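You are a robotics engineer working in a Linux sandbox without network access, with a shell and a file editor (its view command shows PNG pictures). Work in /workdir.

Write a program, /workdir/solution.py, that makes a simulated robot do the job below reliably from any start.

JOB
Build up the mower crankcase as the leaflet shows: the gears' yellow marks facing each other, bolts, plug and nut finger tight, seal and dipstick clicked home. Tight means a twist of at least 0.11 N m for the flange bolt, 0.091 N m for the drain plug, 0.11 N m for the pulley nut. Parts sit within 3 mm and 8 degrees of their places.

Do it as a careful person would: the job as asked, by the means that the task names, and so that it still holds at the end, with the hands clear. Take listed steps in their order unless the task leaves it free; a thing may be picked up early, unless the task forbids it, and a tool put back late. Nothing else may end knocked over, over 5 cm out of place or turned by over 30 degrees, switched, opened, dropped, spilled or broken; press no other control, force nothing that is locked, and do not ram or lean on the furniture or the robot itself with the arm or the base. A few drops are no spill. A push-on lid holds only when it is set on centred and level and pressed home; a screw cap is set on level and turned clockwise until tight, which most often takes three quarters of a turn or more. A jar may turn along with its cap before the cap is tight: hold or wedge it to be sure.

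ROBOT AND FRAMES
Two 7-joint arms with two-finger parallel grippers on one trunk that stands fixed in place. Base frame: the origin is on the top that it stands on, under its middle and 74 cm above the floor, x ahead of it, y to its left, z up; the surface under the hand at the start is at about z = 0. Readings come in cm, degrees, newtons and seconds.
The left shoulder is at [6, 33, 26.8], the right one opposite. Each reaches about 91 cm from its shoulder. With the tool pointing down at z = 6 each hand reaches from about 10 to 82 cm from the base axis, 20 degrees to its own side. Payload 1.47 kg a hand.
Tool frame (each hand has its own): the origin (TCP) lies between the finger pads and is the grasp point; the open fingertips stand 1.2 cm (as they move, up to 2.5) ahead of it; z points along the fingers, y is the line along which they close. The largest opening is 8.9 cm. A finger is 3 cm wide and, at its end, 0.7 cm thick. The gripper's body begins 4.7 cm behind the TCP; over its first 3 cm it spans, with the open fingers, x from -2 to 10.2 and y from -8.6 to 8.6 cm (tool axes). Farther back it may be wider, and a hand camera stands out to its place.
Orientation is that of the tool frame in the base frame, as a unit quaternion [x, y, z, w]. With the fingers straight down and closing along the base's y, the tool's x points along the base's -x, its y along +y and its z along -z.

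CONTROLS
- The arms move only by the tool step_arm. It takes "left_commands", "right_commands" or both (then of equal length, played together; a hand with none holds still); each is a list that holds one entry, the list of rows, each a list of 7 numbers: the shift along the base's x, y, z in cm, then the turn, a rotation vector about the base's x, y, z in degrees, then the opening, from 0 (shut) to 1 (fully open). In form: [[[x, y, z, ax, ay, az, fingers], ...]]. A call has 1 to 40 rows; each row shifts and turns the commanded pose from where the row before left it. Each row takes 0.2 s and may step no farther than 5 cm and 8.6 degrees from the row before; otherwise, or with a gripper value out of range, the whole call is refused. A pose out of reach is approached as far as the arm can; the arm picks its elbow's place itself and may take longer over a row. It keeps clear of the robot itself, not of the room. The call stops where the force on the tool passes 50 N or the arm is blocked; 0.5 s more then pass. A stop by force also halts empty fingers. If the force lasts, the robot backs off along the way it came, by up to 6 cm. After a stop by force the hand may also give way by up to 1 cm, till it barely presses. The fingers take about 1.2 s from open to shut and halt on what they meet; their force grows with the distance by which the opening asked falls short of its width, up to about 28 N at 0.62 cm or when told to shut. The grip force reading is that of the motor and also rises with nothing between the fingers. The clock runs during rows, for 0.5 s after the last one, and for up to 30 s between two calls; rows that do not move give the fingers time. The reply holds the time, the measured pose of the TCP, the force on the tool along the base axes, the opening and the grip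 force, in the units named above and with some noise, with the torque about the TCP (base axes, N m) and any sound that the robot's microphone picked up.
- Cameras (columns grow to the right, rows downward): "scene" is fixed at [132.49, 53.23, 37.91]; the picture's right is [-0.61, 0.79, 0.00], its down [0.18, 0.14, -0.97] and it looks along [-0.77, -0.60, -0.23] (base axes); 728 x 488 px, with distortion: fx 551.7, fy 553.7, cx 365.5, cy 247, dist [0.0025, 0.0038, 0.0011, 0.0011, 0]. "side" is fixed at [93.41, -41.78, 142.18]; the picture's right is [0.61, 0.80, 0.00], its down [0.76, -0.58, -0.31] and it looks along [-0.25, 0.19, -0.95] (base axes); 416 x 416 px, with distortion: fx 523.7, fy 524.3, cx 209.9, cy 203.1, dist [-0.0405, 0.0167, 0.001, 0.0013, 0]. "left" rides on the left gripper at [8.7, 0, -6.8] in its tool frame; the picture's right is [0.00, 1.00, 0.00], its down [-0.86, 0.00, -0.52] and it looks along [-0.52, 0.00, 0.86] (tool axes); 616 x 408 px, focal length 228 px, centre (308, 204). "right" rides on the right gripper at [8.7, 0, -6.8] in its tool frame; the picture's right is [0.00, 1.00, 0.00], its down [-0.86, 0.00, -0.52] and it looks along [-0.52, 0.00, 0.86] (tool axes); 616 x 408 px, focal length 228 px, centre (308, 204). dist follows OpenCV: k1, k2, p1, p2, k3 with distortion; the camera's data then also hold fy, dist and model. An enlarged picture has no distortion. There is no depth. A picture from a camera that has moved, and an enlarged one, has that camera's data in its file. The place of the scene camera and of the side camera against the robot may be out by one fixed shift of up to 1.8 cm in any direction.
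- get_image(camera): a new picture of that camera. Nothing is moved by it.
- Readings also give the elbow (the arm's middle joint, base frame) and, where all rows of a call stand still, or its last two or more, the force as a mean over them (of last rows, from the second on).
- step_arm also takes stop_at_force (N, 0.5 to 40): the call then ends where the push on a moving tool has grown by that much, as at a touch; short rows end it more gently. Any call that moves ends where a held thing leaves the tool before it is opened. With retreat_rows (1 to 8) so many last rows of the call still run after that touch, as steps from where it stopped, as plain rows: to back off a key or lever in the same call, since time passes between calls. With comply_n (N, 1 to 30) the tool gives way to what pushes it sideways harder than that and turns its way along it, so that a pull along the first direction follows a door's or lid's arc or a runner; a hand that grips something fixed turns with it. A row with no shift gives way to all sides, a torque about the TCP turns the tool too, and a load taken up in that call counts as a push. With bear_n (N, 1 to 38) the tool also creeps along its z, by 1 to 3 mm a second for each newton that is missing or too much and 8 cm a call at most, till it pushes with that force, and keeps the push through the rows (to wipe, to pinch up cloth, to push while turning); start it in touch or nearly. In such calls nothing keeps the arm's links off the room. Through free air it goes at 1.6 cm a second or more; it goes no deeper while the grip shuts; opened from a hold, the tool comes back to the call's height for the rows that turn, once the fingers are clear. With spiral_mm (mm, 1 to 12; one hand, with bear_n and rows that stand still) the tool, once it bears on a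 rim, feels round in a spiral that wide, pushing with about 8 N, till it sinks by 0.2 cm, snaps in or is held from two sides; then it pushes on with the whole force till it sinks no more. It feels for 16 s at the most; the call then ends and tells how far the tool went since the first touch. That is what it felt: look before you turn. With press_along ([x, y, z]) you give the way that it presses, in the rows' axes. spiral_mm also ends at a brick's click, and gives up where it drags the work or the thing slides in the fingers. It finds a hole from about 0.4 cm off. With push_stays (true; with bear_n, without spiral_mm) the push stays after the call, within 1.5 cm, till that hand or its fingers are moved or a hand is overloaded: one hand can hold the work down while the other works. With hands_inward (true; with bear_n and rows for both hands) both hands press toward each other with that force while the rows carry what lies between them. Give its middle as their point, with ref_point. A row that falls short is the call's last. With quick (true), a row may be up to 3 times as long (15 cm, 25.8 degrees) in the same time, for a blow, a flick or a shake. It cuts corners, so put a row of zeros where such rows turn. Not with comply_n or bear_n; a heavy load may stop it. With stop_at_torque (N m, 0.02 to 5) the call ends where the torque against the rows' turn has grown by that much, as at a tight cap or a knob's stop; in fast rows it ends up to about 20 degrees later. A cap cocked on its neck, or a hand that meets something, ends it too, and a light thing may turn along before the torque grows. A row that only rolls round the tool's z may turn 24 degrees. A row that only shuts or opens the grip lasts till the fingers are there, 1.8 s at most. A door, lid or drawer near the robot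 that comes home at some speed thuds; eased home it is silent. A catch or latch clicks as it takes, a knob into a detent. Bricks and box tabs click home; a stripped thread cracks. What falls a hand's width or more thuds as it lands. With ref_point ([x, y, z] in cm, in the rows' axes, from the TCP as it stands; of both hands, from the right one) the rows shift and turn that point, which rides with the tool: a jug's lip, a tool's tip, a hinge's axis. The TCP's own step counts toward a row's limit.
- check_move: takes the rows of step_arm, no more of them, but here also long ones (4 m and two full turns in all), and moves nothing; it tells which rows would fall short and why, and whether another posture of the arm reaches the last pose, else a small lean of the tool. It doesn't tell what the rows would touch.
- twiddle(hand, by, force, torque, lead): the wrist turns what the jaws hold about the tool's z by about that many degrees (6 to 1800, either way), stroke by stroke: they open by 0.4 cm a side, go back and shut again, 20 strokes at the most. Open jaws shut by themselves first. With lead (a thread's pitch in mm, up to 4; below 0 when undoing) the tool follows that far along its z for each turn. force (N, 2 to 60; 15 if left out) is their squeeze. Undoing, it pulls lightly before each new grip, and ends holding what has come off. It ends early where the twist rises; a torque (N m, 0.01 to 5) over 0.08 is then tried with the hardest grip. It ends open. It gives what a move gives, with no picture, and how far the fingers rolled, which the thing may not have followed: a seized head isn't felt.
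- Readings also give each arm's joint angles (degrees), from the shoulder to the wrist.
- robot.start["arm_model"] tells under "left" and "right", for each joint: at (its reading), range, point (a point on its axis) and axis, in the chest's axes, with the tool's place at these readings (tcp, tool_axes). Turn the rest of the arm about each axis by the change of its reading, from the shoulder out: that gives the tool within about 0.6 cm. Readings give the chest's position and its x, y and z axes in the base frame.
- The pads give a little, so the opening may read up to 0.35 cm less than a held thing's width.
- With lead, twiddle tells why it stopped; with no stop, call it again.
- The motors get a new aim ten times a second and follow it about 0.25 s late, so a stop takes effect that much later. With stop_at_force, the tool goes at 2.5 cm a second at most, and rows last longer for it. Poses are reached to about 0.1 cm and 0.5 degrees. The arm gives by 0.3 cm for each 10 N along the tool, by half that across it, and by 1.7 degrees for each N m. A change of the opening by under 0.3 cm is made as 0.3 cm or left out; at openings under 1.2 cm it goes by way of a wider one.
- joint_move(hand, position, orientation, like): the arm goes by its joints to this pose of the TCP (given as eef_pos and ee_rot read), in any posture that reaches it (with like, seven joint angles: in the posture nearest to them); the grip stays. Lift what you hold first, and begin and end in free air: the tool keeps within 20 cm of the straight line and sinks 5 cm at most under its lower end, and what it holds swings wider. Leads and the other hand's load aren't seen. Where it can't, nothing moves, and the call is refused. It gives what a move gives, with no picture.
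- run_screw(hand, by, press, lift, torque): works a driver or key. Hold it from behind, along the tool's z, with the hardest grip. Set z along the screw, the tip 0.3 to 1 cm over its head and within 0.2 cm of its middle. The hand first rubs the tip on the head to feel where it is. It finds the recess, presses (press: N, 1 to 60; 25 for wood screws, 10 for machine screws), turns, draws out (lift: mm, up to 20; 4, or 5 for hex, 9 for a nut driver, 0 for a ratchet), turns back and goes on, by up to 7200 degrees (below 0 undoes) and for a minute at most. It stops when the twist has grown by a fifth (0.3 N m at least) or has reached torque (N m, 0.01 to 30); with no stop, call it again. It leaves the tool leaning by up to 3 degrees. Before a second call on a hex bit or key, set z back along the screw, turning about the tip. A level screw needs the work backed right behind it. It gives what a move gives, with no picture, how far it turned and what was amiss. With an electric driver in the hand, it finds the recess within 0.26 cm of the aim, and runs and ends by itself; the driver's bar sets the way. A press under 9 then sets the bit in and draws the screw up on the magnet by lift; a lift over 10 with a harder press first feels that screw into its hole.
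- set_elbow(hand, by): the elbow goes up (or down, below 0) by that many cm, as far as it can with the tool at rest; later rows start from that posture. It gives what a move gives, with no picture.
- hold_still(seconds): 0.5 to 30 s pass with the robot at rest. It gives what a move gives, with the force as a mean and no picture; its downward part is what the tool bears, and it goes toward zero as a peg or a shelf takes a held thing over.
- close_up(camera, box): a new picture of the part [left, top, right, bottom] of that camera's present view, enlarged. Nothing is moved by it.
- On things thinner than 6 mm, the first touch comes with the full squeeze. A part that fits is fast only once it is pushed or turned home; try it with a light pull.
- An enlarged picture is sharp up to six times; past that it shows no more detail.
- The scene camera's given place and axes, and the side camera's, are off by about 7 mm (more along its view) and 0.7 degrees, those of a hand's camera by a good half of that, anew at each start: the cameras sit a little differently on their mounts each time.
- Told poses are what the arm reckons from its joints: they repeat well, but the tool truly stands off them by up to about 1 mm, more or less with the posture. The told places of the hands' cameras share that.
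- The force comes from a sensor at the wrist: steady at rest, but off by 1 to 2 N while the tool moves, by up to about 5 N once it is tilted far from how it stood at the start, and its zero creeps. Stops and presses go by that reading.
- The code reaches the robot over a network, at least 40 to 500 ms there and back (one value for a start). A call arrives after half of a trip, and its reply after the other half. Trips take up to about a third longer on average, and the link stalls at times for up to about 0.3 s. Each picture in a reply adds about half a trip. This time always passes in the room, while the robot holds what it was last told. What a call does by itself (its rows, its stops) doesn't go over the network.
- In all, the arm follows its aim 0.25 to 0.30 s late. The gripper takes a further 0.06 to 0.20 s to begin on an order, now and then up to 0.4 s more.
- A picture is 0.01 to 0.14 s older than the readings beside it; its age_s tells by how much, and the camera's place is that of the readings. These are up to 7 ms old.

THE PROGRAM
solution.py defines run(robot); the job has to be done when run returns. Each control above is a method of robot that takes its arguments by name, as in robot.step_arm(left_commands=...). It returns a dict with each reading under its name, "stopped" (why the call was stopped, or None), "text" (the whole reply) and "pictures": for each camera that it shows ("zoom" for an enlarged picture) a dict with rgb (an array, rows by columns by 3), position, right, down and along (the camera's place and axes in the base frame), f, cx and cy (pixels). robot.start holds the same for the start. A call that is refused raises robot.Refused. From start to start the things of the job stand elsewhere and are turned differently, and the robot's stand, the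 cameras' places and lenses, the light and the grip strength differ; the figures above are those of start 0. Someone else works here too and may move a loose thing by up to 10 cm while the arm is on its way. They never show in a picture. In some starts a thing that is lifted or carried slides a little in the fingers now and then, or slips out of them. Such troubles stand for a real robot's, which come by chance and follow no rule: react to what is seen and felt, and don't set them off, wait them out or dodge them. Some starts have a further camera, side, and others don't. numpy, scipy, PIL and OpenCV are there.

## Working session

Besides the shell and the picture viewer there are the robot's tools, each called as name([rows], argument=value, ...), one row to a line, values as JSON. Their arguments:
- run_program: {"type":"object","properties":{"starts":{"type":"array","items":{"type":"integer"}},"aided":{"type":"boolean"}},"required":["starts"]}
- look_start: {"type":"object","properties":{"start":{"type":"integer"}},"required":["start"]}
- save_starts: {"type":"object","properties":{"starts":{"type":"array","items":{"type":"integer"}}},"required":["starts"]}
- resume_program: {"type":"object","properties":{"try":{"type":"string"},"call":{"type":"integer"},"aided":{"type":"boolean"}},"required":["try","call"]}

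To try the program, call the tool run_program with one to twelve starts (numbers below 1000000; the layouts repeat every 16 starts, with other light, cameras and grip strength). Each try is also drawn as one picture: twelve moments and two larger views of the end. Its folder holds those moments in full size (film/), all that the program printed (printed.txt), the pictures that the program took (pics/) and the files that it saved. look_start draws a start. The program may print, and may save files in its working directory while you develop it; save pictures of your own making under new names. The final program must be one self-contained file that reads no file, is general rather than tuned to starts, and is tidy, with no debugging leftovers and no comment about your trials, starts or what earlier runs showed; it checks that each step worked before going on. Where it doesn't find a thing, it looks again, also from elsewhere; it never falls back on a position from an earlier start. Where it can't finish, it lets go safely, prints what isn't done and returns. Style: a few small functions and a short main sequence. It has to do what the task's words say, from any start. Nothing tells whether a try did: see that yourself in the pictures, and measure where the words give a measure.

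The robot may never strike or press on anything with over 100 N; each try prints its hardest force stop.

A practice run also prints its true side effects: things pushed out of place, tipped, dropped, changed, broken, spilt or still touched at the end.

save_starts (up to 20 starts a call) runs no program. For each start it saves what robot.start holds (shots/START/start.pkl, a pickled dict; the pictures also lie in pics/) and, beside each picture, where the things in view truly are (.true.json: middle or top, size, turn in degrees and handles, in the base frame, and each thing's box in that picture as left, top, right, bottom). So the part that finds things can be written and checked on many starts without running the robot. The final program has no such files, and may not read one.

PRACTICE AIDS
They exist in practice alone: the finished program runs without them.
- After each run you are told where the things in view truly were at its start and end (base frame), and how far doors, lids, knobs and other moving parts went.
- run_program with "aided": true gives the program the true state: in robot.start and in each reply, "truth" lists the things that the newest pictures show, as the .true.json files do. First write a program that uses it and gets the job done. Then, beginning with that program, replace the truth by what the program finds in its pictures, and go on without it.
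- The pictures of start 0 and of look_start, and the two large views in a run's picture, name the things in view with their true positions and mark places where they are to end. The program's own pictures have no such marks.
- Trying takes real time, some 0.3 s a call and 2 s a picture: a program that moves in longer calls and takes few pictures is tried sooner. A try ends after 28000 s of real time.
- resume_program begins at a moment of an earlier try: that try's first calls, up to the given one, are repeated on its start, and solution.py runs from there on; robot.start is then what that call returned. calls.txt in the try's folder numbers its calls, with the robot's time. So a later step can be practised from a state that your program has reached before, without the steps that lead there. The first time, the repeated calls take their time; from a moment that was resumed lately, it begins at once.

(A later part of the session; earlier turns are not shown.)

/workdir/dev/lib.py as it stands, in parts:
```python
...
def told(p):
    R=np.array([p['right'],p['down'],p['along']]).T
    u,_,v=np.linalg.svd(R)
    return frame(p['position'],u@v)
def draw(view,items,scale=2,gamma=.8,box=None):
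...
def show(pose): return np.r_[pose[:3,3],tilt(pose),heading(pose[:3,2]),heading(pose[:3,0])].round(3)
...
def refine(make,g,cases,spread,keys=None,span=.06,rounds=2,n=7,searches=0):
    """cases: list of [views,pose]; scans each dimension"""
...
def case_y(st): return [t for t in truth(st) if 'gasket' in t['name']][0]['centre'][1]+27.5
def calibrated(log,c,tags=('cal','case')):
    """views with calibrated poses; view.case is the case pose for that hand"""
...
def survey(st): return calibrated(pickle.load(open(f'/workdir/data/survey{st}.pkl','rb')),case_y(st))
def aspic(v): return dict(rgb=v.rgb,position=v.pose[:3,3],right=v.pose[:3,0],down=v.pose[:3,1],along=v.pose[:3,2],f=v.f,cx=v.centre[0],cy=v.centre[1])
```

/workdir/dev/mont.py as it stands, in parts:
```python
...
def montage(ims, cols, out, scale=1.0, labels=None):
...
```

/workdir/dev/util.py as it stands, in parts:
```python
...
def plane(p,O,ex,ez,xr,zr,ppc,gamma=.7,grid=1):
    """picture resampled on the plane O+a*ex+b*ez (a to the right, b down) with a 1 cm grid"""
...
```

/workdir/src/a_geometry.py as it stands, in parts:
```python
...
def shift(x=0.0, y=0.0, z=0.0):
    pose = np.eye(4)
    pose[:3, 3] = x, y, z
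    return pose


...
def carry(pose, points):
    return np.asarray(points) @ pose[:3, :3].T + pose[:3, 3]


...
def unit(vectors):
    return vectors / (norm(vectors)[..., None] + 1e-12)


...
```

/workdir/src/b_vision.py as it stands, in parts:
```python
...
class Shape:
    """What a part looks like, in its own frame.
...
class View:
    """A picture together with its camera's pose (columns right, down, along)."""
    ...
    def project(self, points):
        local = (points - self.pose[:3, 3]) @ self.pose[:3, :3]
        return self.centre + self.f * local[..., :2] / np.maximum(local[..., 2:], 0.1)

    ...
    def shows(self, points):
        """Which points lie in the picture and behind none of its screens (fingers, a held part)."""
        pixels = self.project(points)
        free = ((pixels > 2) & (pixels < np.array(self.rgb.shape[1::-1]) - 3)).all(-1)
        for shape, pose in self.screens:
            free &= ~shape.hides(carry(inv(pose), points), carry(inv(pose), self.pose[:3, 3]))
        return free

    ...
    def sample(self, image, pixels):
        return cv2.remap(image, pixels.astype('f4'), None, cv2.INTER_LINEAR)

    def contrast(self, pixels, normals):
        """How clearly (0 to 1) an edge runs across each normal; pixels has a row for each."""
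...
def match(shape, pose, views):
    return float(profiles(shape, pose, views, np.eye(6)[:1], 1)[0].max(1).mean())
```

View /tmp/m.png

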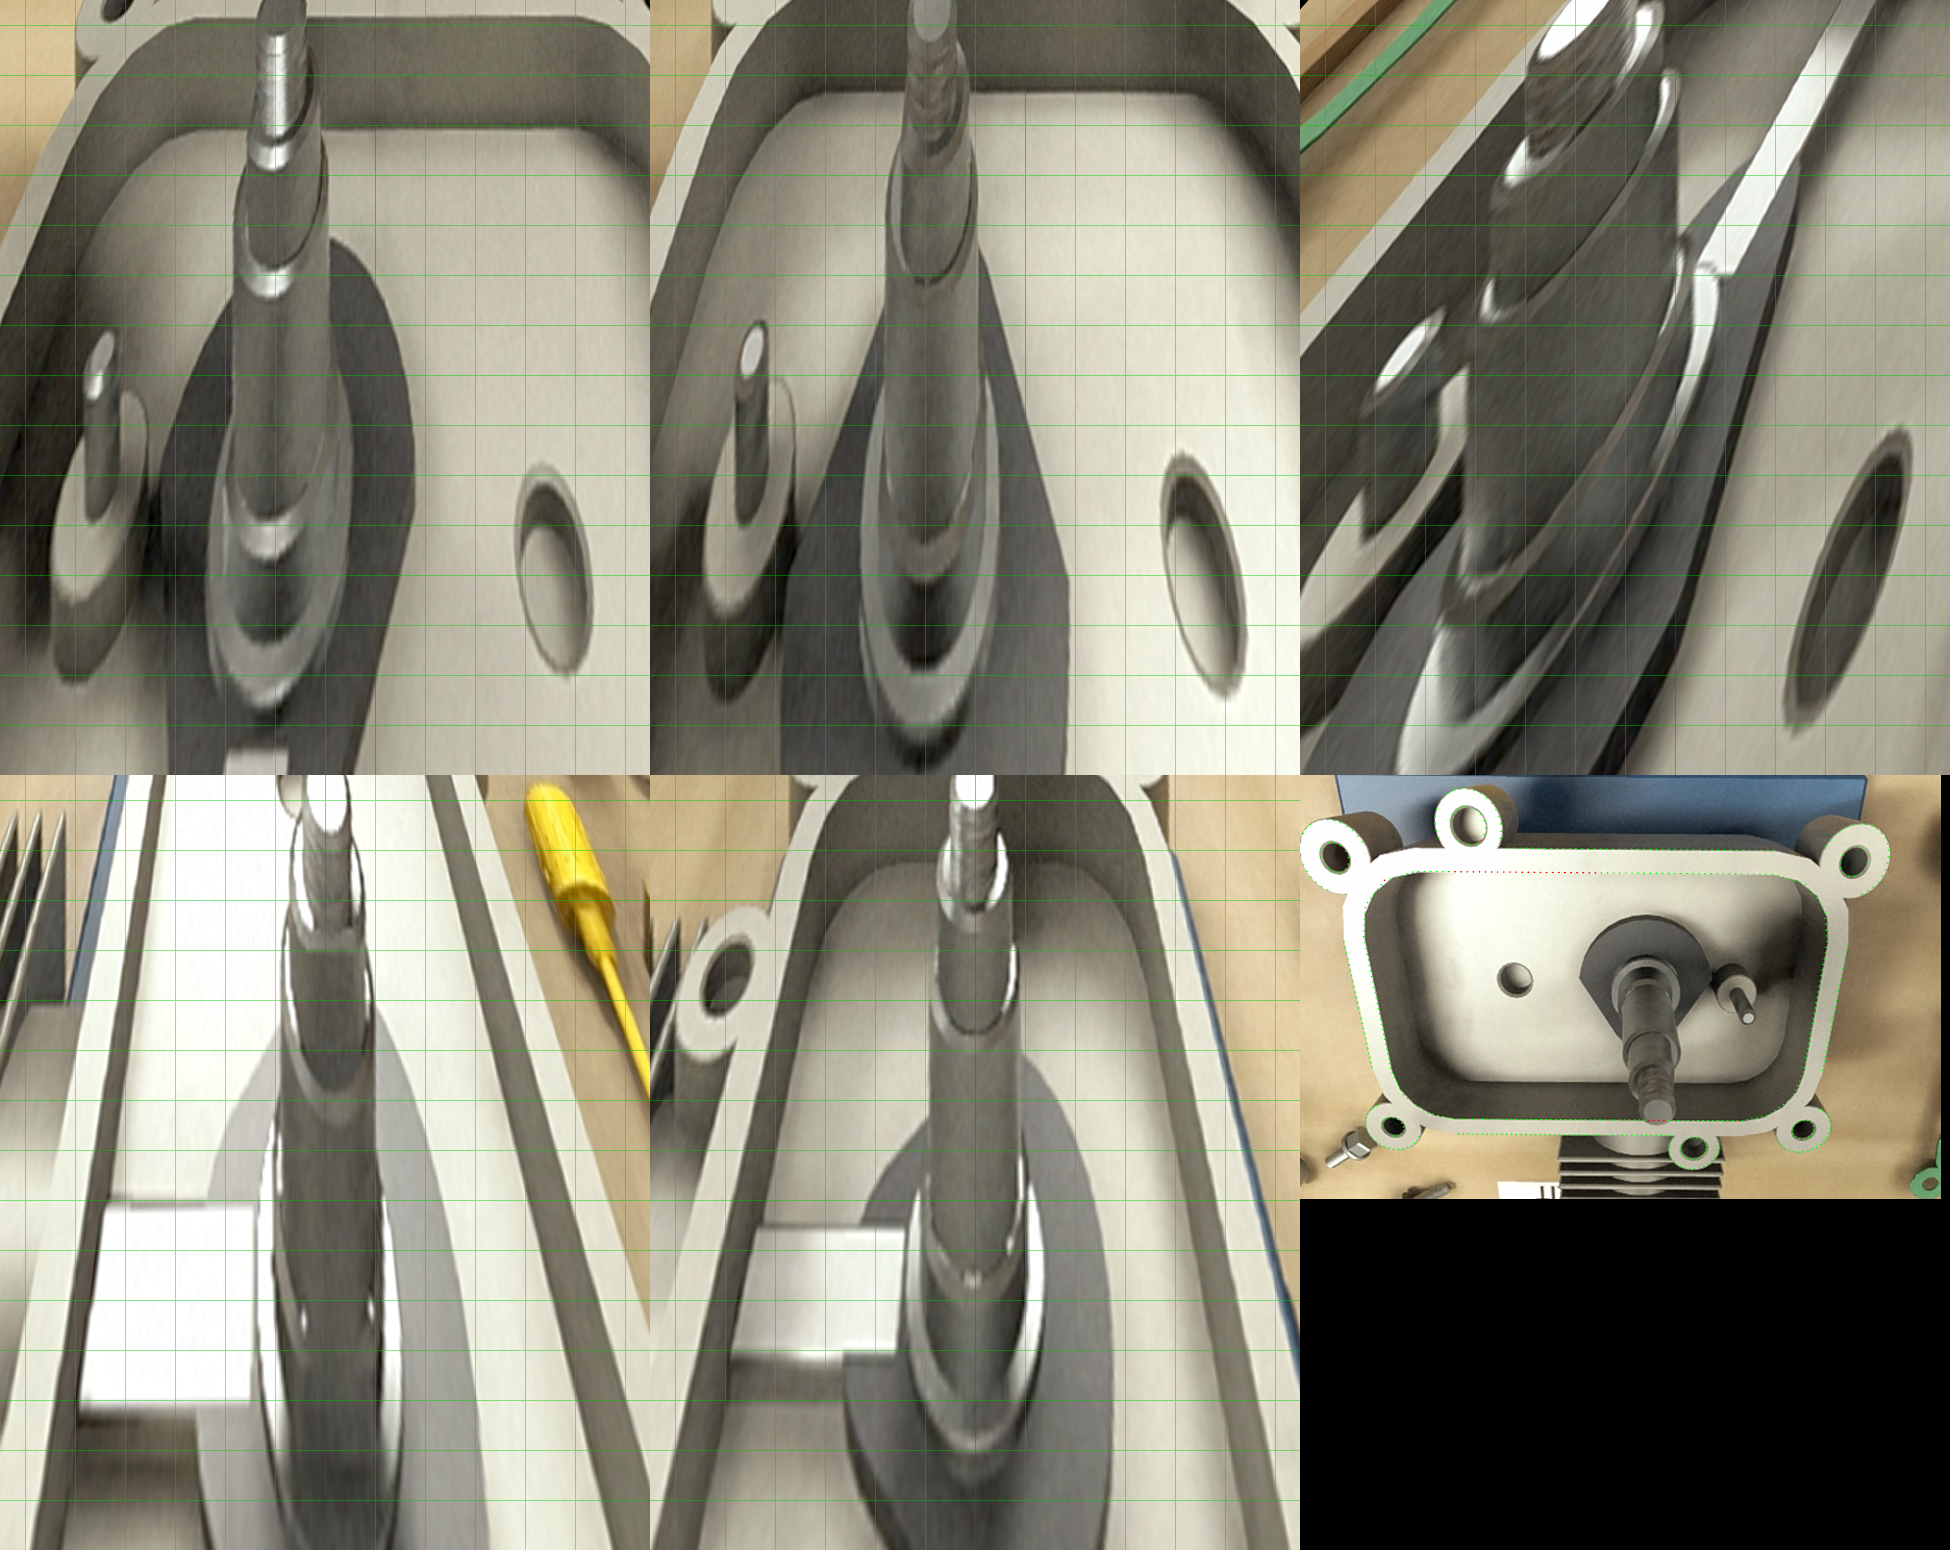

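```bash
cd /workdir/dev && cat >> lib.py <<'EOF'
def circle_scan(cases,rs,zs):
    """cases: (view,pose of axis). mean contrast of circle (r,z)"""
    a=np.radians(np.arange(0,360,10.)); out=np.zeros((len(zs),len(rs)))
    R,Zz,A=np.meshgrid(rs,zs,a)
    P=np.stack([R*np.cos(A),R*np.sin(A),Zz],-1); T=np.stack([-np.sin(A),np.cos(A),0*A],-1)
    for v,pose in cases:
        px=v.project(carry(pose,P)); w=unit(v.project(carry(pose,P+.01*T))-px); n=(w[...,::-1]*[1,-1]).reshape(-1,2); px=px.reshape(-1,1,2)
        c=np.concatenate([v.contrast(px[i:i+30000],n[i:i+30000]) for i in range(0,len(px),30000)])
        out+=(c.reshape(A.shape)**2).mean(-1)
    return out/len(cases)
def peaks(sc,rs,zs,n=8,size=(9,5)):
    m=(sc>=ndimage.maximum_filter(sc,size)); ij=np.argwhere(m); ij=ij[np.argsort(-sc[m])][:n]
    return sorted([(round(zs[i],2),round(rs[j],2),round(sc[i,j],2)) for i,j in ij])
EOF
cat > /tmp/g.py <<'EOF'
import sys; sys.path.insert(0,'/workdir/dev')
from lib import *
np.set_printoptions(legacy='1.25')
V=[v for st in (1,2,7) for v in survey(st) if v.tag=='cal']
for name,y0,rs,zs in (('crank',-1.85,np.arange(.2,1.7,.025),np.arange(3,17.5,.05)),('pin',-5.45,np.arange(.1,1.2,.025),np.arange(3,11,.05)),('bore',3.5,np.arange(.4,1.2,.025),np.arange(2,7,.05))):
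    best=[]
    for y in y0+np.arange(-.15,.16,.05):
        sc=circle_scan([(v,v.case@shift(0,y)) for v in V[:12]],rs[::2],zs[::2]); best.append((round(np.sort(sc.ravel())[-5:].mean(),3),round(y,2)))
    print(name,best); y=max(best)[1]
    sc=circle_scan([(v,v.case@shift(0,y)) for v in V],rs,zs); print(peaks(sc,rs,zs,14 if name=='crank' else 5))
EOF
time python3 /tmp/g.py
```

```text
crank [(0.331, -2.0), (0.372, -1.95), (0.464, -1.9), (0.518, -1.85), (0.48, -1.8), (0.388, -1.75), (0.29, -1.7)]
[(4.6, 0.77, 0.2), (6.35, 1.42, 0.38), (6.85, 1.1, 0.33), (6.85, 1.37, 0.42), (7.4, 1.3, 0.27), (8.45, 1.1, 0.31), (8.85, 1.02, 0.26), (12.6, 0.7, 0.33), (12.6, 0.92, 0.37), (12.85, 0.85, 0.33), (14.55, 0.75, 0.32), (14.65, 0.47, 0.34), (14.75, 0.65, 0.36), (16.35, 0.38, 0.6)]
pin [(0.325, -5.6), (0.372, -5.55), (0.438, -5.5), (0.448, -5.45), (0.395, -5.4), (0.311, -5.35), (0.271, -5.3)]
[(5.35, 0.8, 0.26), (6.8, 0.77, 0.46), (6.85, 0.3, 0.38), (9.25, 0.3, 0.4), (9.45, 0.18, 0.54)]
bore [(0.357, 3.35), (0.434, 3.4), (0.522, 3.45), (0.594, 3.5), (0.615, 3.55), (0.594, 3.6), (0.547, 3.65)]
[(2.7, 0.95, 0.12), (2.85, 0.4, 0.09), (3.0, 1.05, 0.12), (4.15, 0.4, 0.2), (5.2, 0.75, 0.64)]
real	0m10.587s
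user	0m11.426s
sys	0m0.539s
```

```bash
cd /workdir/dev && cat > /tmp/g.py <<'EOF'
import sys; sys.path.insert(0,'/workdir/dev')
from lib import *
np.set_printoptions(legacy='1.25')
V=calibrated(pickle.load(open('/workdir/runs/003_start0/log.pkl','rb')),-10)
print([(v.hand,round(v.err,2)) for v in (V[0],V[-1])], show(V[0].case),show(V[-1].case))
def centre(a,b,pa,pb):
    A=[];B=[]
    for v,p in ((a,pa),(b,pb)):
        d=unit(v.ray(p,0)-v.pose[:3,3]); M=np.eye(3)-np.outer(d,d); A.append(M); B.append(M@v.pose[:3,3])
    return np.linalg.lstsq(np.vstack(A),np.concatenate(B),rcond=None)[0]
s=1/.85
def q(x,y): return np.array([x%524,y%347])*s
parts=dict(pulley=(12,q(798,172),q(1318,214),2.9),pw=(14,q(276,176),q(804,192),1.7),seal=(20,q(1826,463),q(260,840),1.9),nut=(22,q(760,853),q(1287,876),1.2),plug=(24,q(1806,806),q(229,1225),1.3),
 cg=(28,q(1343,174),q(1855,218),2.1),cam=(30,q(275,518),q(802,624),3.9),gov=(32,q(1330,527),q(1858,553),2.1),spool=(34,q(289,871),q(825,926),1.1),tw=(36,q(1330,866),q(1855,858),1.9),bear=(38,q(282,1216),q(812,1236),2.2))
for k,(i,pa,pb,rm) in parts.items():
    c=centre(V[i],V[i+1],pa,pb); rs=np.arange(.15,rm,.02); zs=np.arange(.8,c[2]+.4,.04)
    sc=circle_scan([(v,shift(*c[:2])) for v in V[i:i+2]],rs,zs)
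    print(k,c.round(2),peaks(sc,rs,zs,7,(7,5)))
EOF
time python3 /tmp/g.py
```

```text
[('left', 1.01), ('right', -1)] [ 49.567 -10.057   0.      0.      0.      1.058] [ 49.5 -10.    0.    0.    0.    0. ]
pulley [42.44 10.78  2.18] [(0.84, 0.85, 0.25), (1.0, 2.89, 0.17), (1.36, 0.83, 0.23), (1.52, 0.85, 0.23), (2.0, 0.63, 0.18), (2.16, 0.83, 0.29), (2.2, 2.75, 0.21)]
pw [54.47 23.02  1.34] [(1.08, 0.35, 0.26), (1.28, 0.33, 0.25), (1.36, 0.49, 0.42), (1.4, 0.65, 0.27), (1.6, 0.33, 0.27), (1.64, 0.65, 0.24), (1.72, 0.23, 0.21)]
seal [57.76 28.2   1.21] [(0.8, 0.69, 0.2), (1.12, 1.75, 0.19), (1.16, 1.09, 0.21), (1.2, 0.91, 0.24), (1.24, 1.65, 0.2), (1.44, 1.41, 0.18), (1.52, 0.89, 0.19)]
nut [62.82 29.43  1.32] [(0.88, 0.51, 0.23), (1.12, 0.71, 0.3), (1.16, 0.43, 0.23), (1.32, 0.51, 0.31), (1.32, 0.71, 0.24), (1.4, 0.43, 0.22), (1.52, 0.71, 0.25)]
plug [64.25 24.34  2.18] [(0.8, 0.79, 0.21), (1.08, 0.97, 0.4), (1.4, 0.71, 0.11), (1.44, 0.15, 0.14), (1.6, 1.19, 0.11), (1.68, 1.25, 0.12), (2.16, 0.89, 0.38)]
cg [ 64.86 -40.11   2.78] [(1.12, 1.15, 0.3), (1.64, 1.13, 0.29), (2.08, 1.11, 0.3), (2.4, 1.11, 0.31), (2.8, 1.09, 0.34), (2.8, 1.51, 0.28), (3.16, 1.07, 0.31)]
cam [ 55.07 -35.28   7.02] [(4.24, 2.83, 0.44), (4.36, 2.93, 0.49), (4.52, 2.79, 0.49), (4.72, 2.89, 0.51), (4.8, 2.75, 0.44), (6.84, 0.71, 0.43), (7.0, 0.53, 0.43)]
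gov [ 62.05 -23.17   2.27] [(0.84, 0.37, 0.4), (1.12, 0.91, 0.43), (1.4, 0.89, 0.4), (1.84, 1.25, 0.43), (2.24, 1.21, 0.4), (2.28, 0.31, 0.43), (2.28, 0.85, 0.55)]
spool [ 46.62 -50.52   2.77] [(1.12, 0.87, 0.3), (1.16, 0.93, 0.32), (1.44, 0.85, 0.22), (2.44, 0.87, 0.19), (2.52, 0.79, 0.24), (2.68, 0.65, 0.2), (2.72, 0.57, 0.25)]
tw [ 54.56 -26.18   1.86] [(0.8, 1.77, 0.42), (1.0, 1.03, 0.41), (1.04, 1.75, 0.45), (1.88, 1.69, 0.7), (1.96, 0.87, 0.57), (1.96, 0.99, 0.55), (2.12, 0.99, 0.45)]
bear [ 63.88 -48.64   2.03] [(0.92, 1.03, 0.35), (1.12, 2.07, 0.35), (1.76, 0.99, 0.37), (2.08, 0.97, 0.44), (2.08, 1.97, 0.34), (2.12, 1.27, 0.36), (2.12, 1.65, 0.39)]
real	0m2.664s
user	0m2.536s
sys	0m0.240s
```

```bash
cd /workdir/dev
cat > /tmp/g.py <<'EOF'
import sys; sys.path.insert(0,'/workdir/dev')
from lib import *
ims=[]
for st in range(16):
    s=pickle.load(open(f'/workdir/shots/{st}/start.pkl','rb')); p=s['pictures']['scene']; v=View(p,told(p))
    im=np.ascontiguousarray(p['rgb'][...,::-1]).copy()
    for x,col in ((30,(0,0,255)),(15,(255,0,0))):
        for y in (-20,0,20):
            a,b=v.project(np.array([[x,y,0],[x,y,30.]])); cv2.line(im,tuple(np.int32(a)),tuple(np.int32(b)),col,1)
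    ims.append(im[60:330,200:620]); print(st,case_y(st),np.round(p['position']),'side' in s['pictures'],s['left_eef_pos'],s['right_eef_pos'])
montage(ims,4,'/tmp/m.png',1.1,list(range(16)))
EOF
python3 /tmp/g.py
```

```text
0 -10.0 [132.  53.  38.] True [50.74, 9.08, 29.33] [34.64, -30.65, 33.38]
1 10.0 [95. 88. 56.] True [35.89, 15.74, 35.48] [37.34, -11.8, 32.07]
2 5.0 [115.  69.  55.] True [37.19, 12.23, 33.64] [35.33, -16.86, 35.65]
3 5.0 [109.  75.  51.] True [43.05, 17.04, 30.27] [35.0, -17.54, 35.57]
4 5.0 [92. 88. 57.] True [36.05, 15.28, 31.53] [35.77, -16.03, 35.88]
5 0.0 [101.  79.  36.] True [38.62, 6.69, 35.2] [32.6, -21.77, 37.19]
6 10.0 [106.  89.  58.] True [33.61, 20.08, 37.92] [36.45, -14.4, 34.17]
7 10.0 [111.  87.  40.] True [41.2, 20.97, 32.4] [36.54, -14.17, 31.66]
8 0.0 [109.  73.  58.] True [37.63, 10.87, 34.16] [37.74, -26.83, 34.95]
9 -10.0 [74. 77. 54.] True [38.39, 7.88, 32.8] [36.87, -27.92, 36.84]
10 10.0 [73. 95. 43.] True [40.23, 22.86, 28.65] [37.98, -9.44, 36.51]
11 0.0 [145.  90.  40.] True [42.62, 18.03, 28.96] [35.89, -15.78, 37.29]
12 10.0 [109.  84.  47.] True [40.47, 22.5, 30.77] [54.99, -33.08, 30.77]
13 5.0 [90. 81. 50.] True [37.26, 12.07, 34.44] [37.07, -12.66, 38.05]
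14 -10.0 [ 92. -84.  48.] True [31.76, 4.37, 38.61] [41.36, -34.26, 30.92]
15 -10.0 [109.  72.  41.] True [46.23, 2.31, 32.83] [36.98, -27.81, 33.16]
```

View /tmp/m.png

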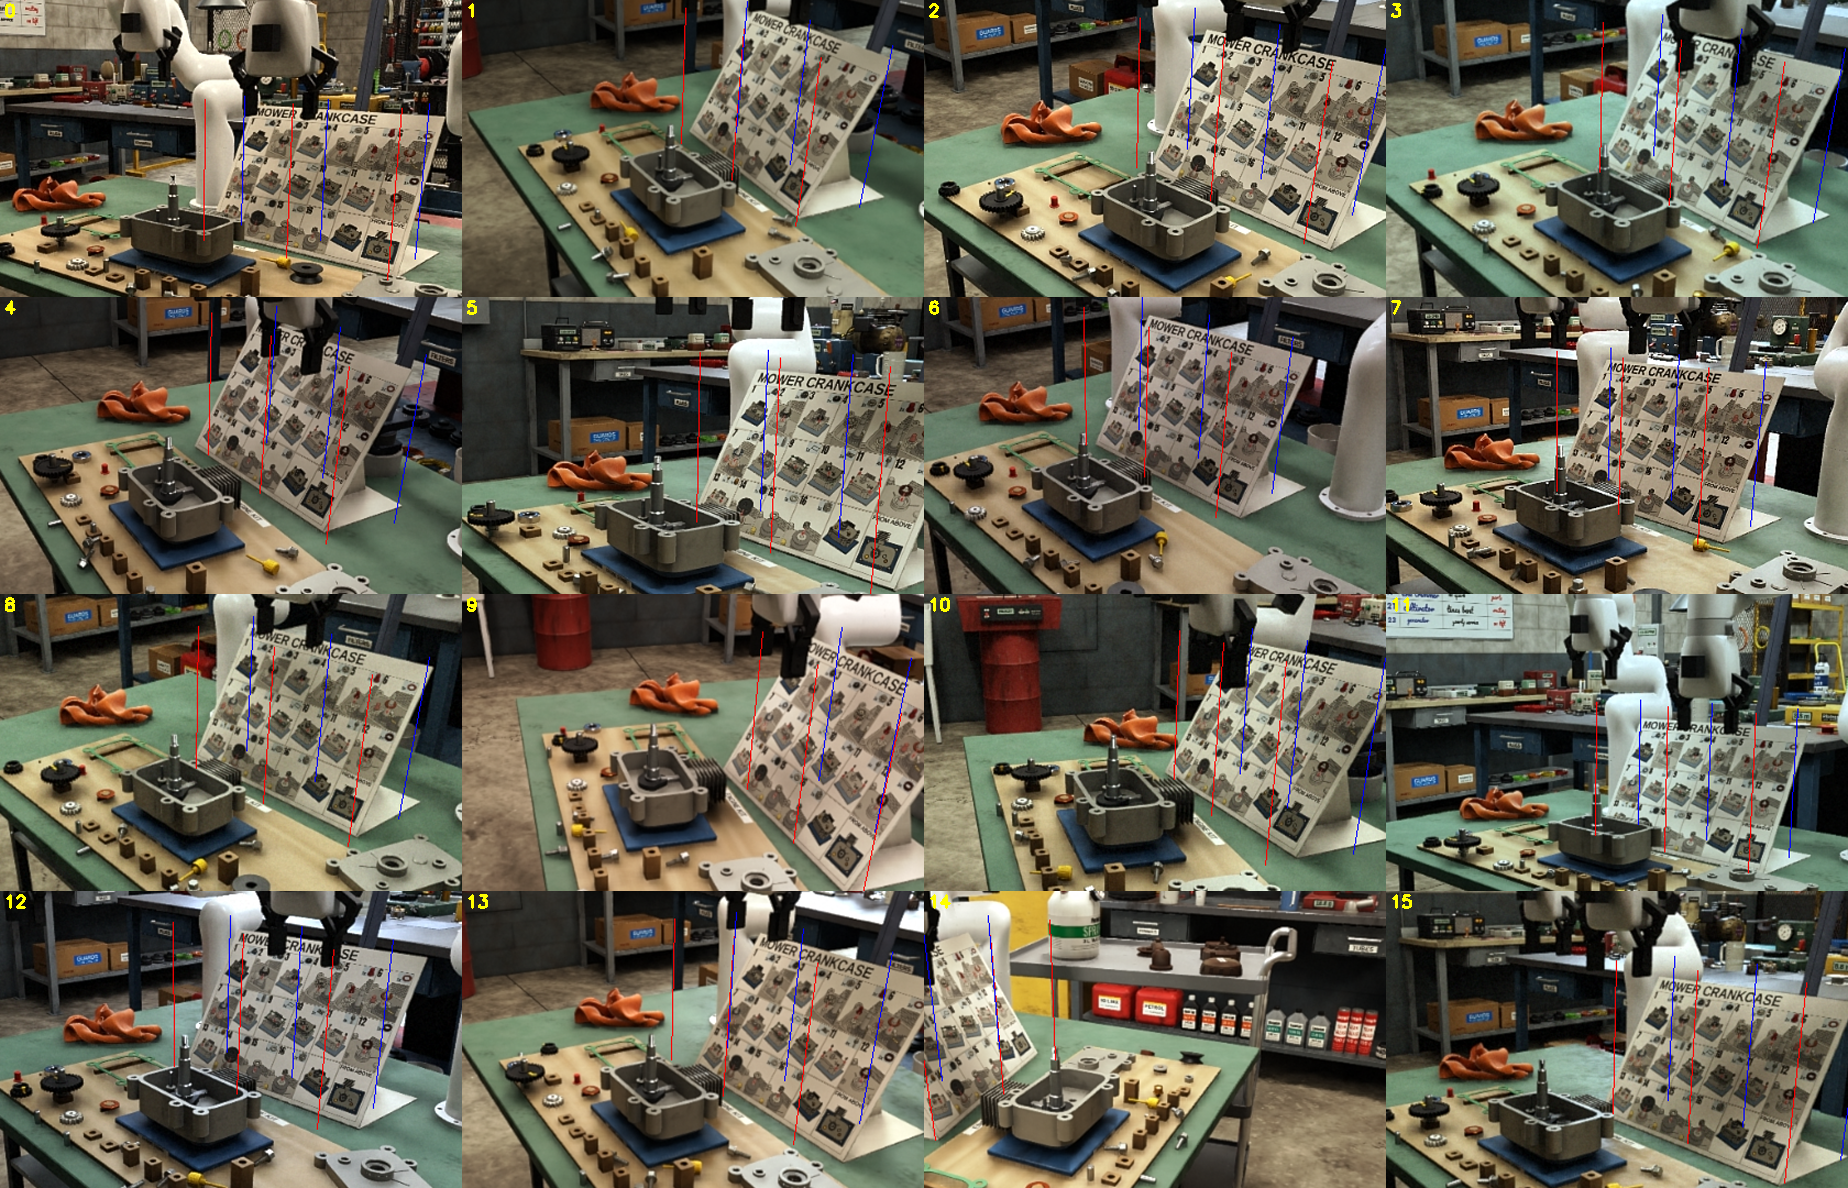

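```bash
cd /workdir/dev && cat > /tmp/g.py <<'EOF'
import sys; sys.path.insert(0,'/workdir/dev')
from lib import *
def sheet(g):
    w,h,l=g['w'],g['h'],np.radians(g['l']*10)
    top=(-h*np.sin(l),h*np.cos(l))
    return Shape(lines=[[(0,-w,0),(0,w,0),(top[0],w,top[1]),(top[0],-w,top[1]),(0,-w,0)]],spacing=.6)
g=dict(w=20,h=33,l=2.2); cases=[]
for st in range(16):
    s=pickle.load(open(f'/workdir/shots/{st}/start.pkl','rb'))
    V=[View(s['pictures'][k],told(s['pictures'][k])) for k in ('scene','side')]
    cases.append([V,shift(28,2,0)])
for it in range(3):
    S=sheet(g)
    for c in cases: c[1]=max((fit(S,shift(28,2,0),c[0],(3,4,.7,0,0,8),searches=3) for _ in range(4)),key=lambda r:r[1])[0]
    print(refine(sheet,g,cases,(1,1,.5,0,0,1),span=1.5/(it+1),n=15,rounds=2,searches=1))
S=sheet(g)
for st,(V,T) in enumerate(cases): print(st,show(T),round(match(S,T,V),2))
montage([draw(v,[(S,T)],1)[:330,-480:] for V,T in cases[:6] for v in V],4,'/tmp/m.png')
EOF
time python3 /tmp/g.py
```

```text
{'w': 20.144, 'h': 32.905, 'l': 2.188}
{'w': 20.323, 'h': 32.773, 'l': 2.2}
{'w': 20.374, 'h': 32.694, 'l': 2.217}
0 [28.887  1.323  0.535  0.     0.    -4.704] 0.69
1 [28.459 -1.044 -1.305  0.     0.    -3.993] 0.61
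2 [28.955  4.029  0.399  0.     0.    -1.316] 0.61
3 [29.011 -0.768 -0.895  0.     0.    -3.102] 0.61
4 [26.097 -5.351 -2.489  0.     0.     3.339] 0.57
5 [28.212  1.552  0.205  0.     0.     7.07 ] 0.61
6 [26.449  2.599 -0.3    0.     0.     1.026] 0.63
7 [29.785  3.467 -0.882  0.     0.     4.926] 0.62
8 [28.507 -0.758 -1.251  0.     0.     0.159] 0.67
9 [31.293 -3.182  1.128  0.     0.     4.764] 0.6
10 [26.247 -1.46  -0.528  0.     0.     7.257] 0.64
11 [30.746 -0.01   1.332  0.     0.     0.878] 0.54
12 [26.787  4.046 -0.201  0.     0.     6.246] 0.62
13 [28.404  5.969  2.231  0.     0.     1.017] 0.55
14 [28.156  1.08  -0.933  0.     0.     9.276] 0.6
15 [27.275 -3.442 -2.079  0.     0.     0.187] 0.59
real	0m14.535s
user	0m20.594s
sys	0m0.203s
```

View /tmp/m.png

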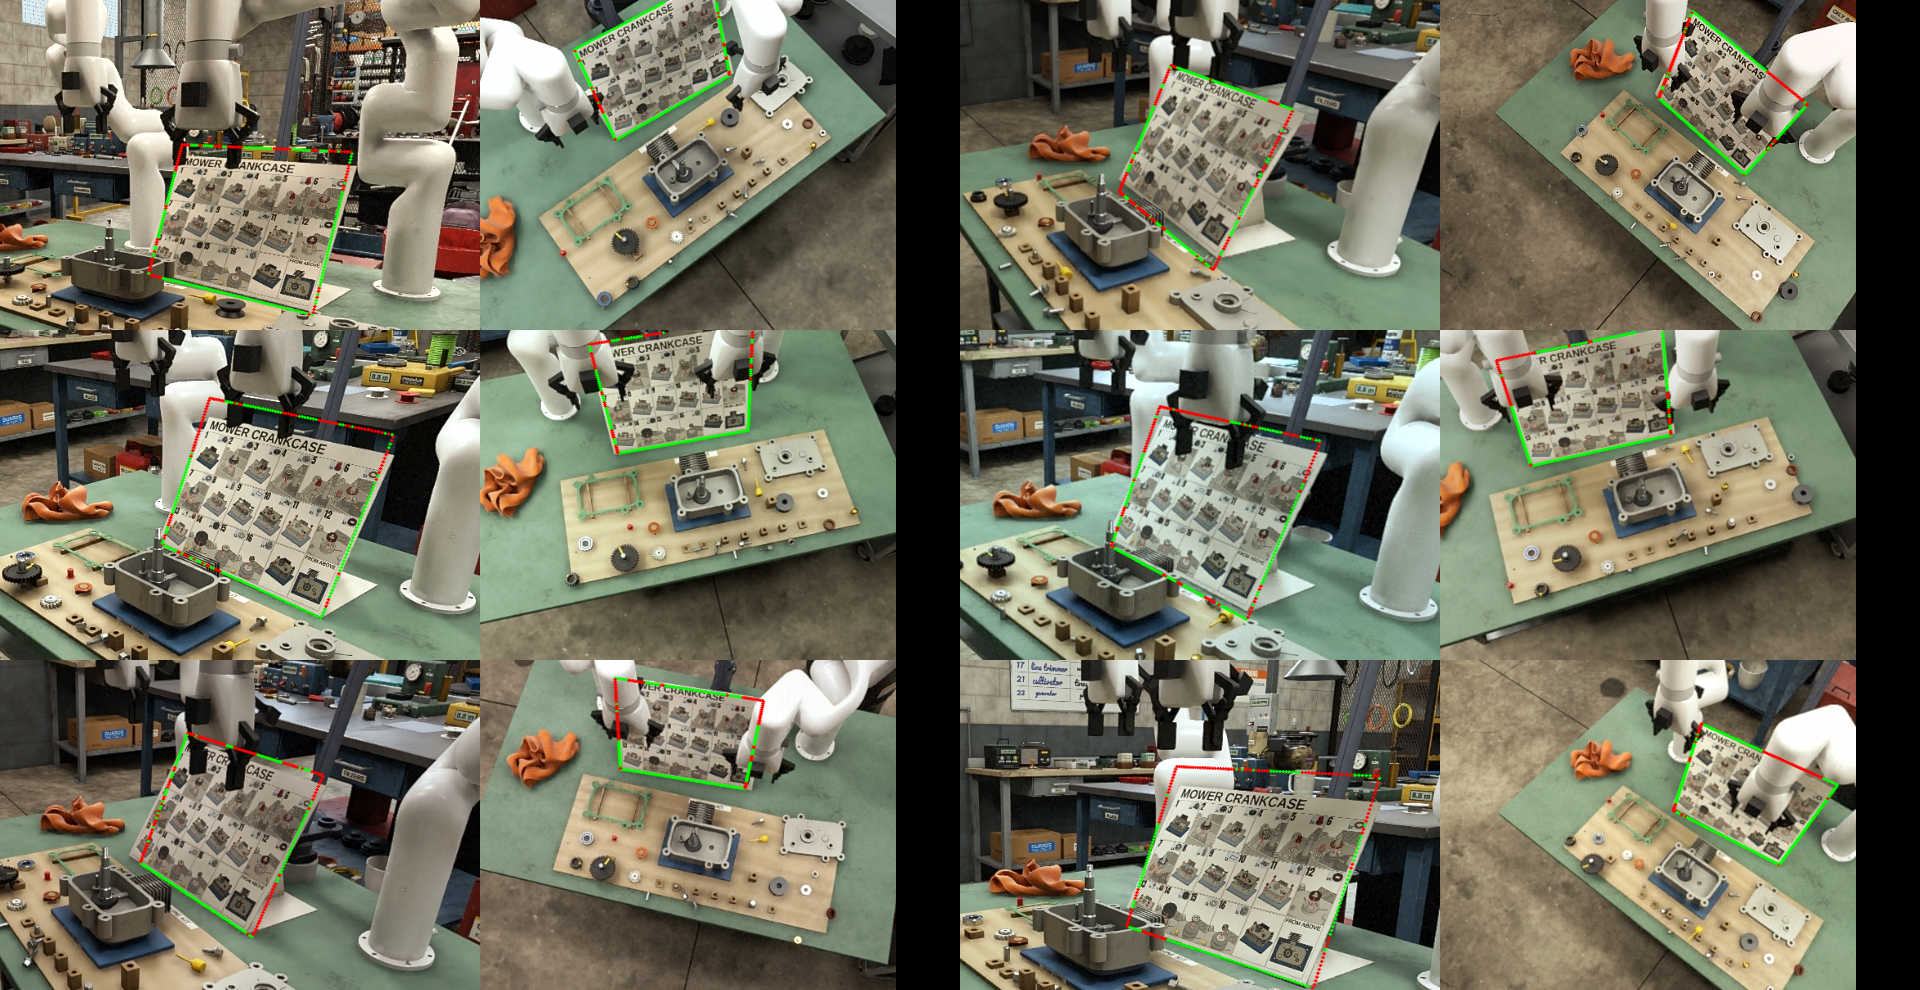

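```bash
cd /workdir/dev
sed -n 1,40p e3.py | cut -c1-170; cat > /tmp/g.py <<'EOF'
import sys; sys.path.insert(0,'/workdir/dev')
from lib import *
ims=[]
for st,k in ((0,0),(0,3),(5,0),(6,4),(9,7),(13,3),(3,5),(11,4)):
    V=[v for v in survey(st) if v.tag=='tile']; v=V[k]
    lg=np.log(cv2.GaussianBlur(v.rgb.astype('f4'),(0,0),1)+8)
    g=np.array([(x,y,1.) for x in np.arange(-14,15,1.) for y in np.arange(-40,40,1.)]); g=carry(v.case,g); g=g[v.shows(g)]
    wood=np.median(v.sample(lg,v.project(g)[None])[0],0); print(st,np.exp(wood).round())
    d=lg-wood; u=d[...,0]-d[...,1]; w=d[...,2]-d[...,1]
    ch=np.dstack([128+200*w,128+0*u,128+200*u]).clip(0,255).astype('u1')
    ims+=[np.ascontiguousarray(v.rgb[...,::-1]),ch]
montage(ims,4,'/tmp/m.png',.8)
EOF
time python3 /tmp/g.py
```

```text
def run(robot):
    log=[]
    L,R=Arm(robot,'left',log),Arm(robot,'right',log)
    c=[t for t in robot.start['truth'] if t['name']=='case gasket'][0]['centre'][1]+27.5
    C=np.array([49,c,8.])
    L.goto([42,48,33],down(90)); R.goto([42,-48,33],down(-90))
    for A,sg in ((L,1),(R,-1)):
        for yaw,dy,z in ((0,0,24),(90,0,24),(180,0,24),(270,0,24),(180,15,30)):
            r=A.goto([49,c+sg*dy,z],down(yaw*sg))
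            A.region([C+[a*8,b*10.5,0] for a in(-1,1) for b in(-1,1)],'cal')
        for x,y in ((61,12),(41,12),(41,35),(60,35)):
            r=A.goto([x-6,c+sg*y,32],down(180,15))
            A.region([[x+a*11,c+sg*y+b*14,1] for a in(-1,1) for b in(-1,1)],'tile')
        A.goto([42,48*sg,33],down(180))
    pickle.dump(log,open('log.pkl','wb'))
0 [145. 132. 101.]
0 [177. 159. 122.]
5 [171. 150. 106.]
6 [159. 138. 101.]
9 [183. 161. 119.]
13 [157. 134.  95.]
3 [167. 157. 119.]
11 [188. 168. 128.]
real	0m9.424s
user	0m13.662s
sys	0m0.196s
```

View /tmp/m.png

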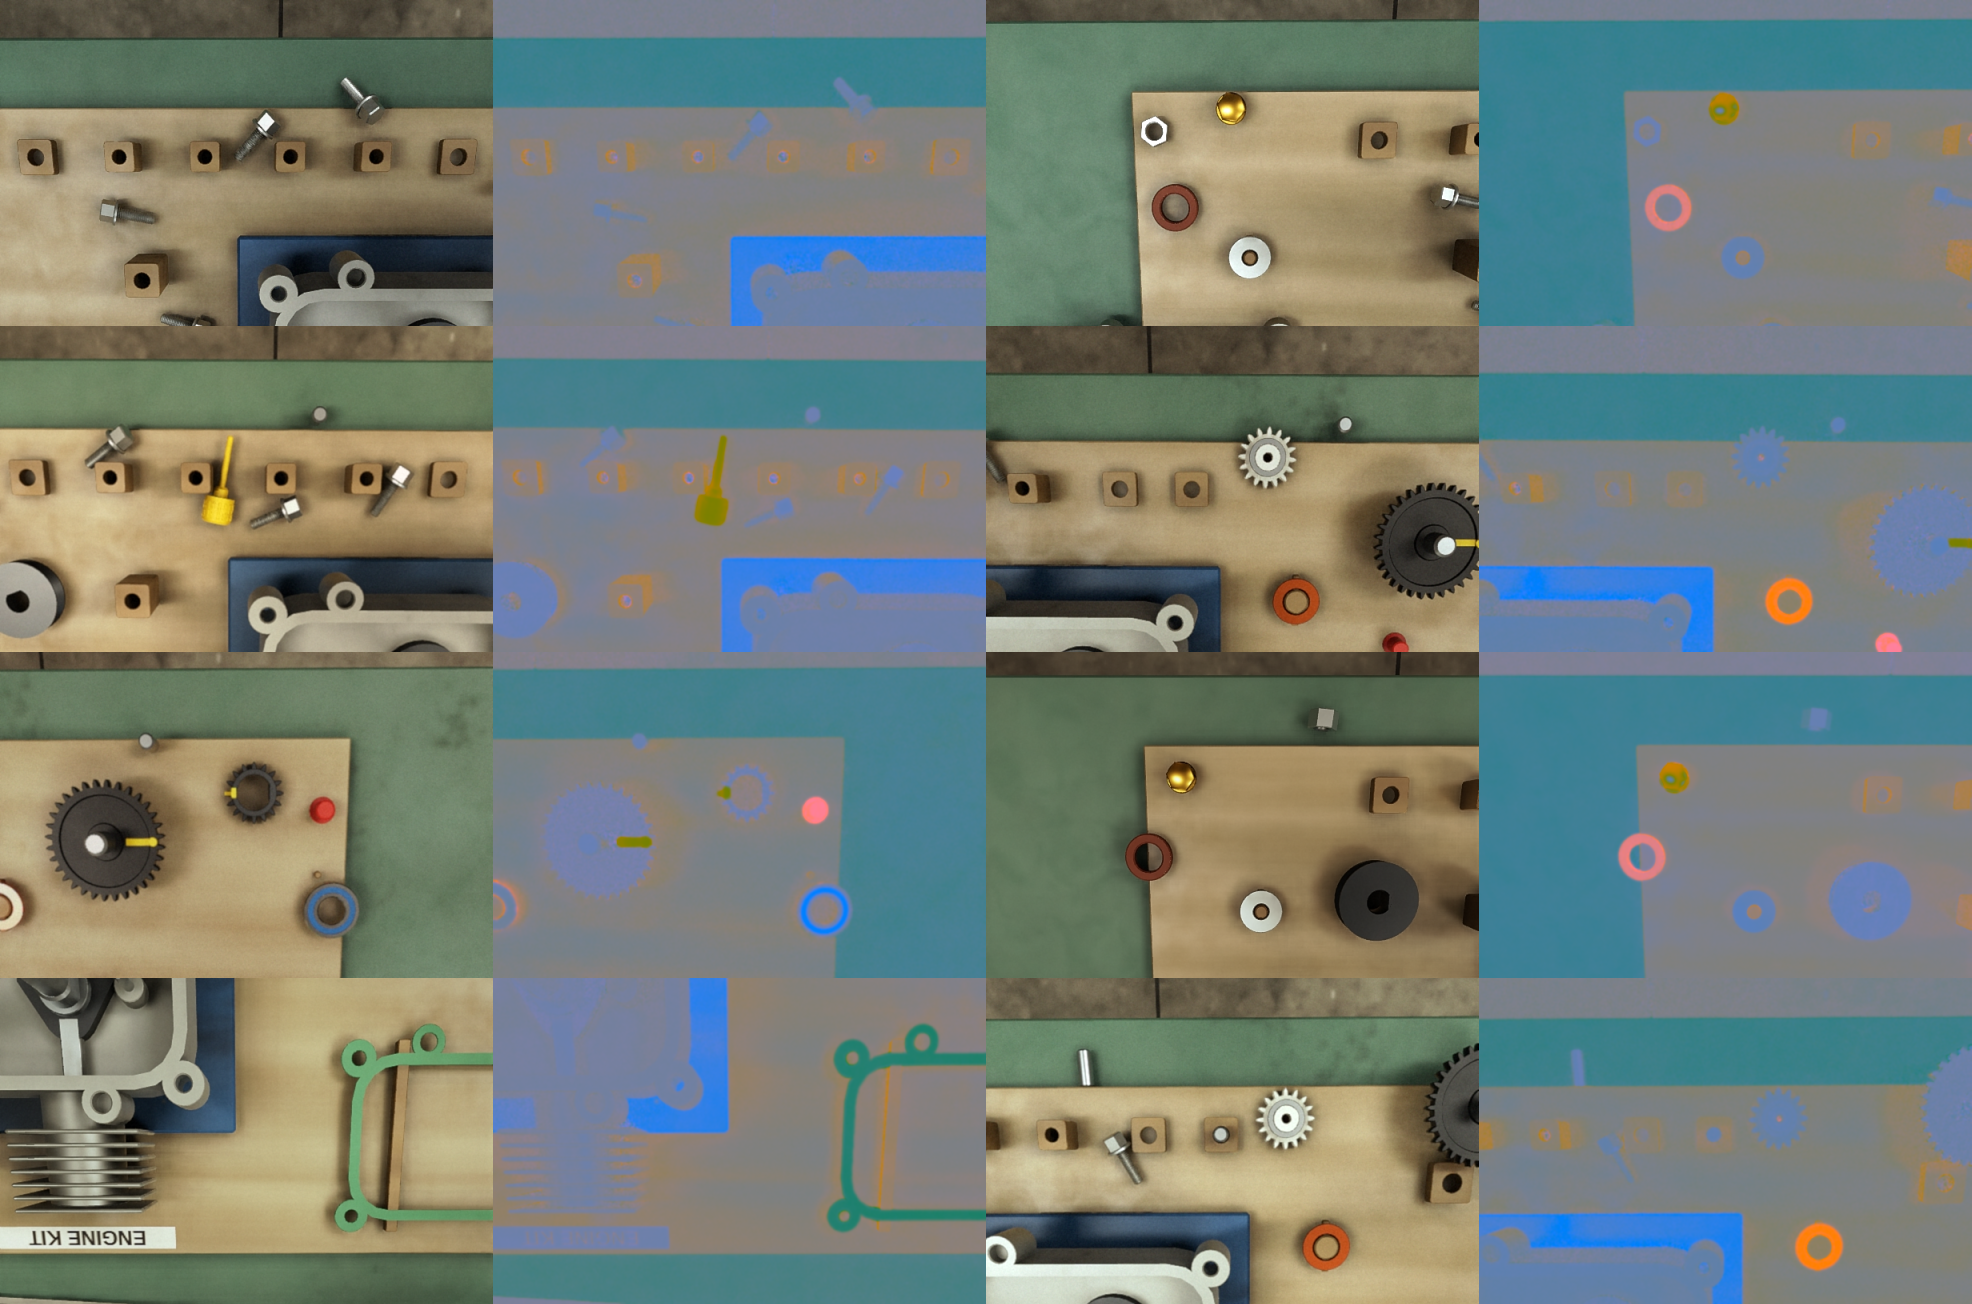

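```bash
cd /workdir/dev && cat > /tmp/g.py <<'EOF'
import sys; sys.path.insert(0,'/workdir/dev')
from lib import *
np.set_printoptions(legacy='1.25')
VV={st:survey(st) for st in (1,2,6,7,10,12,13,14,15)}
V=[v for st in VV for v in VV[st]]
def box(hx,hy): return Shape(lines=[[(-hx,-hy,0),(hx,-hy,0),(hx,hy,0),(-hx,hy,0),(-hx,-hy,0)]],spacing=min(hx+hy,8)/12)
def rel(v):
    w=View.__new__(View); w.__dict__=dict(v.__dict__); w.pose=inv(v.case)@v.pose; return w
W=[rel(v) for v in V]
for name,x,y,z,hx,hy in (('dowel1',12.8,-9,2,1,1),('dowel2',12.8,-4,2,1,1),('b1',12.8,1.5,3.5,.85,.85),('b2',12.8,6.8,3.5,.85,.85),('b3',12.8,12.5,3.5,.85,.85),('b4',12.8,18,3.5,.85,.85),('plug',12.8,23.5,2.5,1.1,1.1),('dip',5,17.5,5,1,1),('cam',9.5,-25,2.5,1.2,1.2),('plate',0,0,2,8.5,11),('board',0,0,1,15.8,41),('fin',-9.5,-1.85,8,2.5,3.3),('rail1',-8,-22.5,2,6.5,.3),('rail2',-8,-32.5,2,6.5,.3)):
    U=[w for w in W if w.shows(np.array([[x,y,z]]))[0] or name in('board','plate')]
    U=[U[i] for i in RANDOM.permutation(len(U))[:24]]
    g=dict(hx=hx,hy=hy); S=box(hx,hy)
    T=max((fit(S,shift(x,y,z),U,(.4,.4,.7 if name!='board' else .1,0,0,0),searches=2) for _ in range(4)),key=lambda r:r[1])[0]; c=[[U,T]]
    refine(lambda g:box(**g),g,c,(.1,.1,.2,0,0,0),span=.2 if hx<2 else .8,n=17,rounds=4,searches=1)
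    print(name,len(U),c[0][1][:3,3].round(2),g,round(match(box(**g),c[0][1],U),2))
ims=[]
for st in (10,):
    T=[rel(v) for v in VV[st] if v.tag=='tile']
    M=np.max([plane(aspic(v),[0,0,1],Y,X,(-48,48),(-24,22),20,.8,0)*(1) for v in T[:1]],0)*0
    for v in T:
        im=plane(aspic(v),[0,0,1],Y,X,(-48,48),(-24,22),20,.8,2); m=plane(aspic(v),[0,0,1],Y,X,(-48,48),(-24,22),20,.8,0).sum(2)>0; M[m]=im[m]
cv2.imwrite('/tmp/m.png',M)
EOF
time python3 /tmp/g.py
```

```text
dowel1 24 [12.62 -8.85  0.31] {'hx': 0.988, 'hy': 0.991} 0.52
dowel2 24 [12.97 -4.1  -0.44] {'hx': 1.03, 'hy': 0.961} 0.57
b1 24 [12.84  2.01  2.97] {'hx': 0.923, 'hy': 0.918} 0.68
b2 24 [12.85  7.51  2.94] {'hx': 0.933, 'hy': 0.94} 0.7
b3 24 [12.91 13.05  2.85] {'hx': 0.948, 'hy': 0.91} 0.71
b4 9 [12.93 18.09  5.51] {'hx': 0.837, 'hy': 0.847} 0.66
plug 18 [12.94 24.21  2.28] {'hx': 1.09, 'hy': 1.08} 0.5
dip 9 [ 5.87 16.69  7.9 ] {'hx': 1.011, 'hy': 0.99} 0.66
cam 18 [  9.63 -24.5    2.7 ] {'hx': 1.114, 'hy': 1.217} 0.39
plate 24 [-1.05 -0.01  0.98] {'hx': 8.549, 'hy': 11.004} 0.52
board 24 [0.24 0.15 0.99] {'hx': 15.825, 'hy': 41.0} 0.69
fin 24 [-10.34  -1.89   5.73] {'hx': 1.565, 'hy': 3.489} 0.69
rail1 24 [ -7.88 -22.     1.16] {'hx': 5.137, 'hy': -0.364} 0.68
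rail2 9 [ -8.16 -33.06   2.01] {'hx': 5.709, 'hy': -0.342} 0.69
real	0m30.581s
user	0m37.593s
sys	0m1.124s
```

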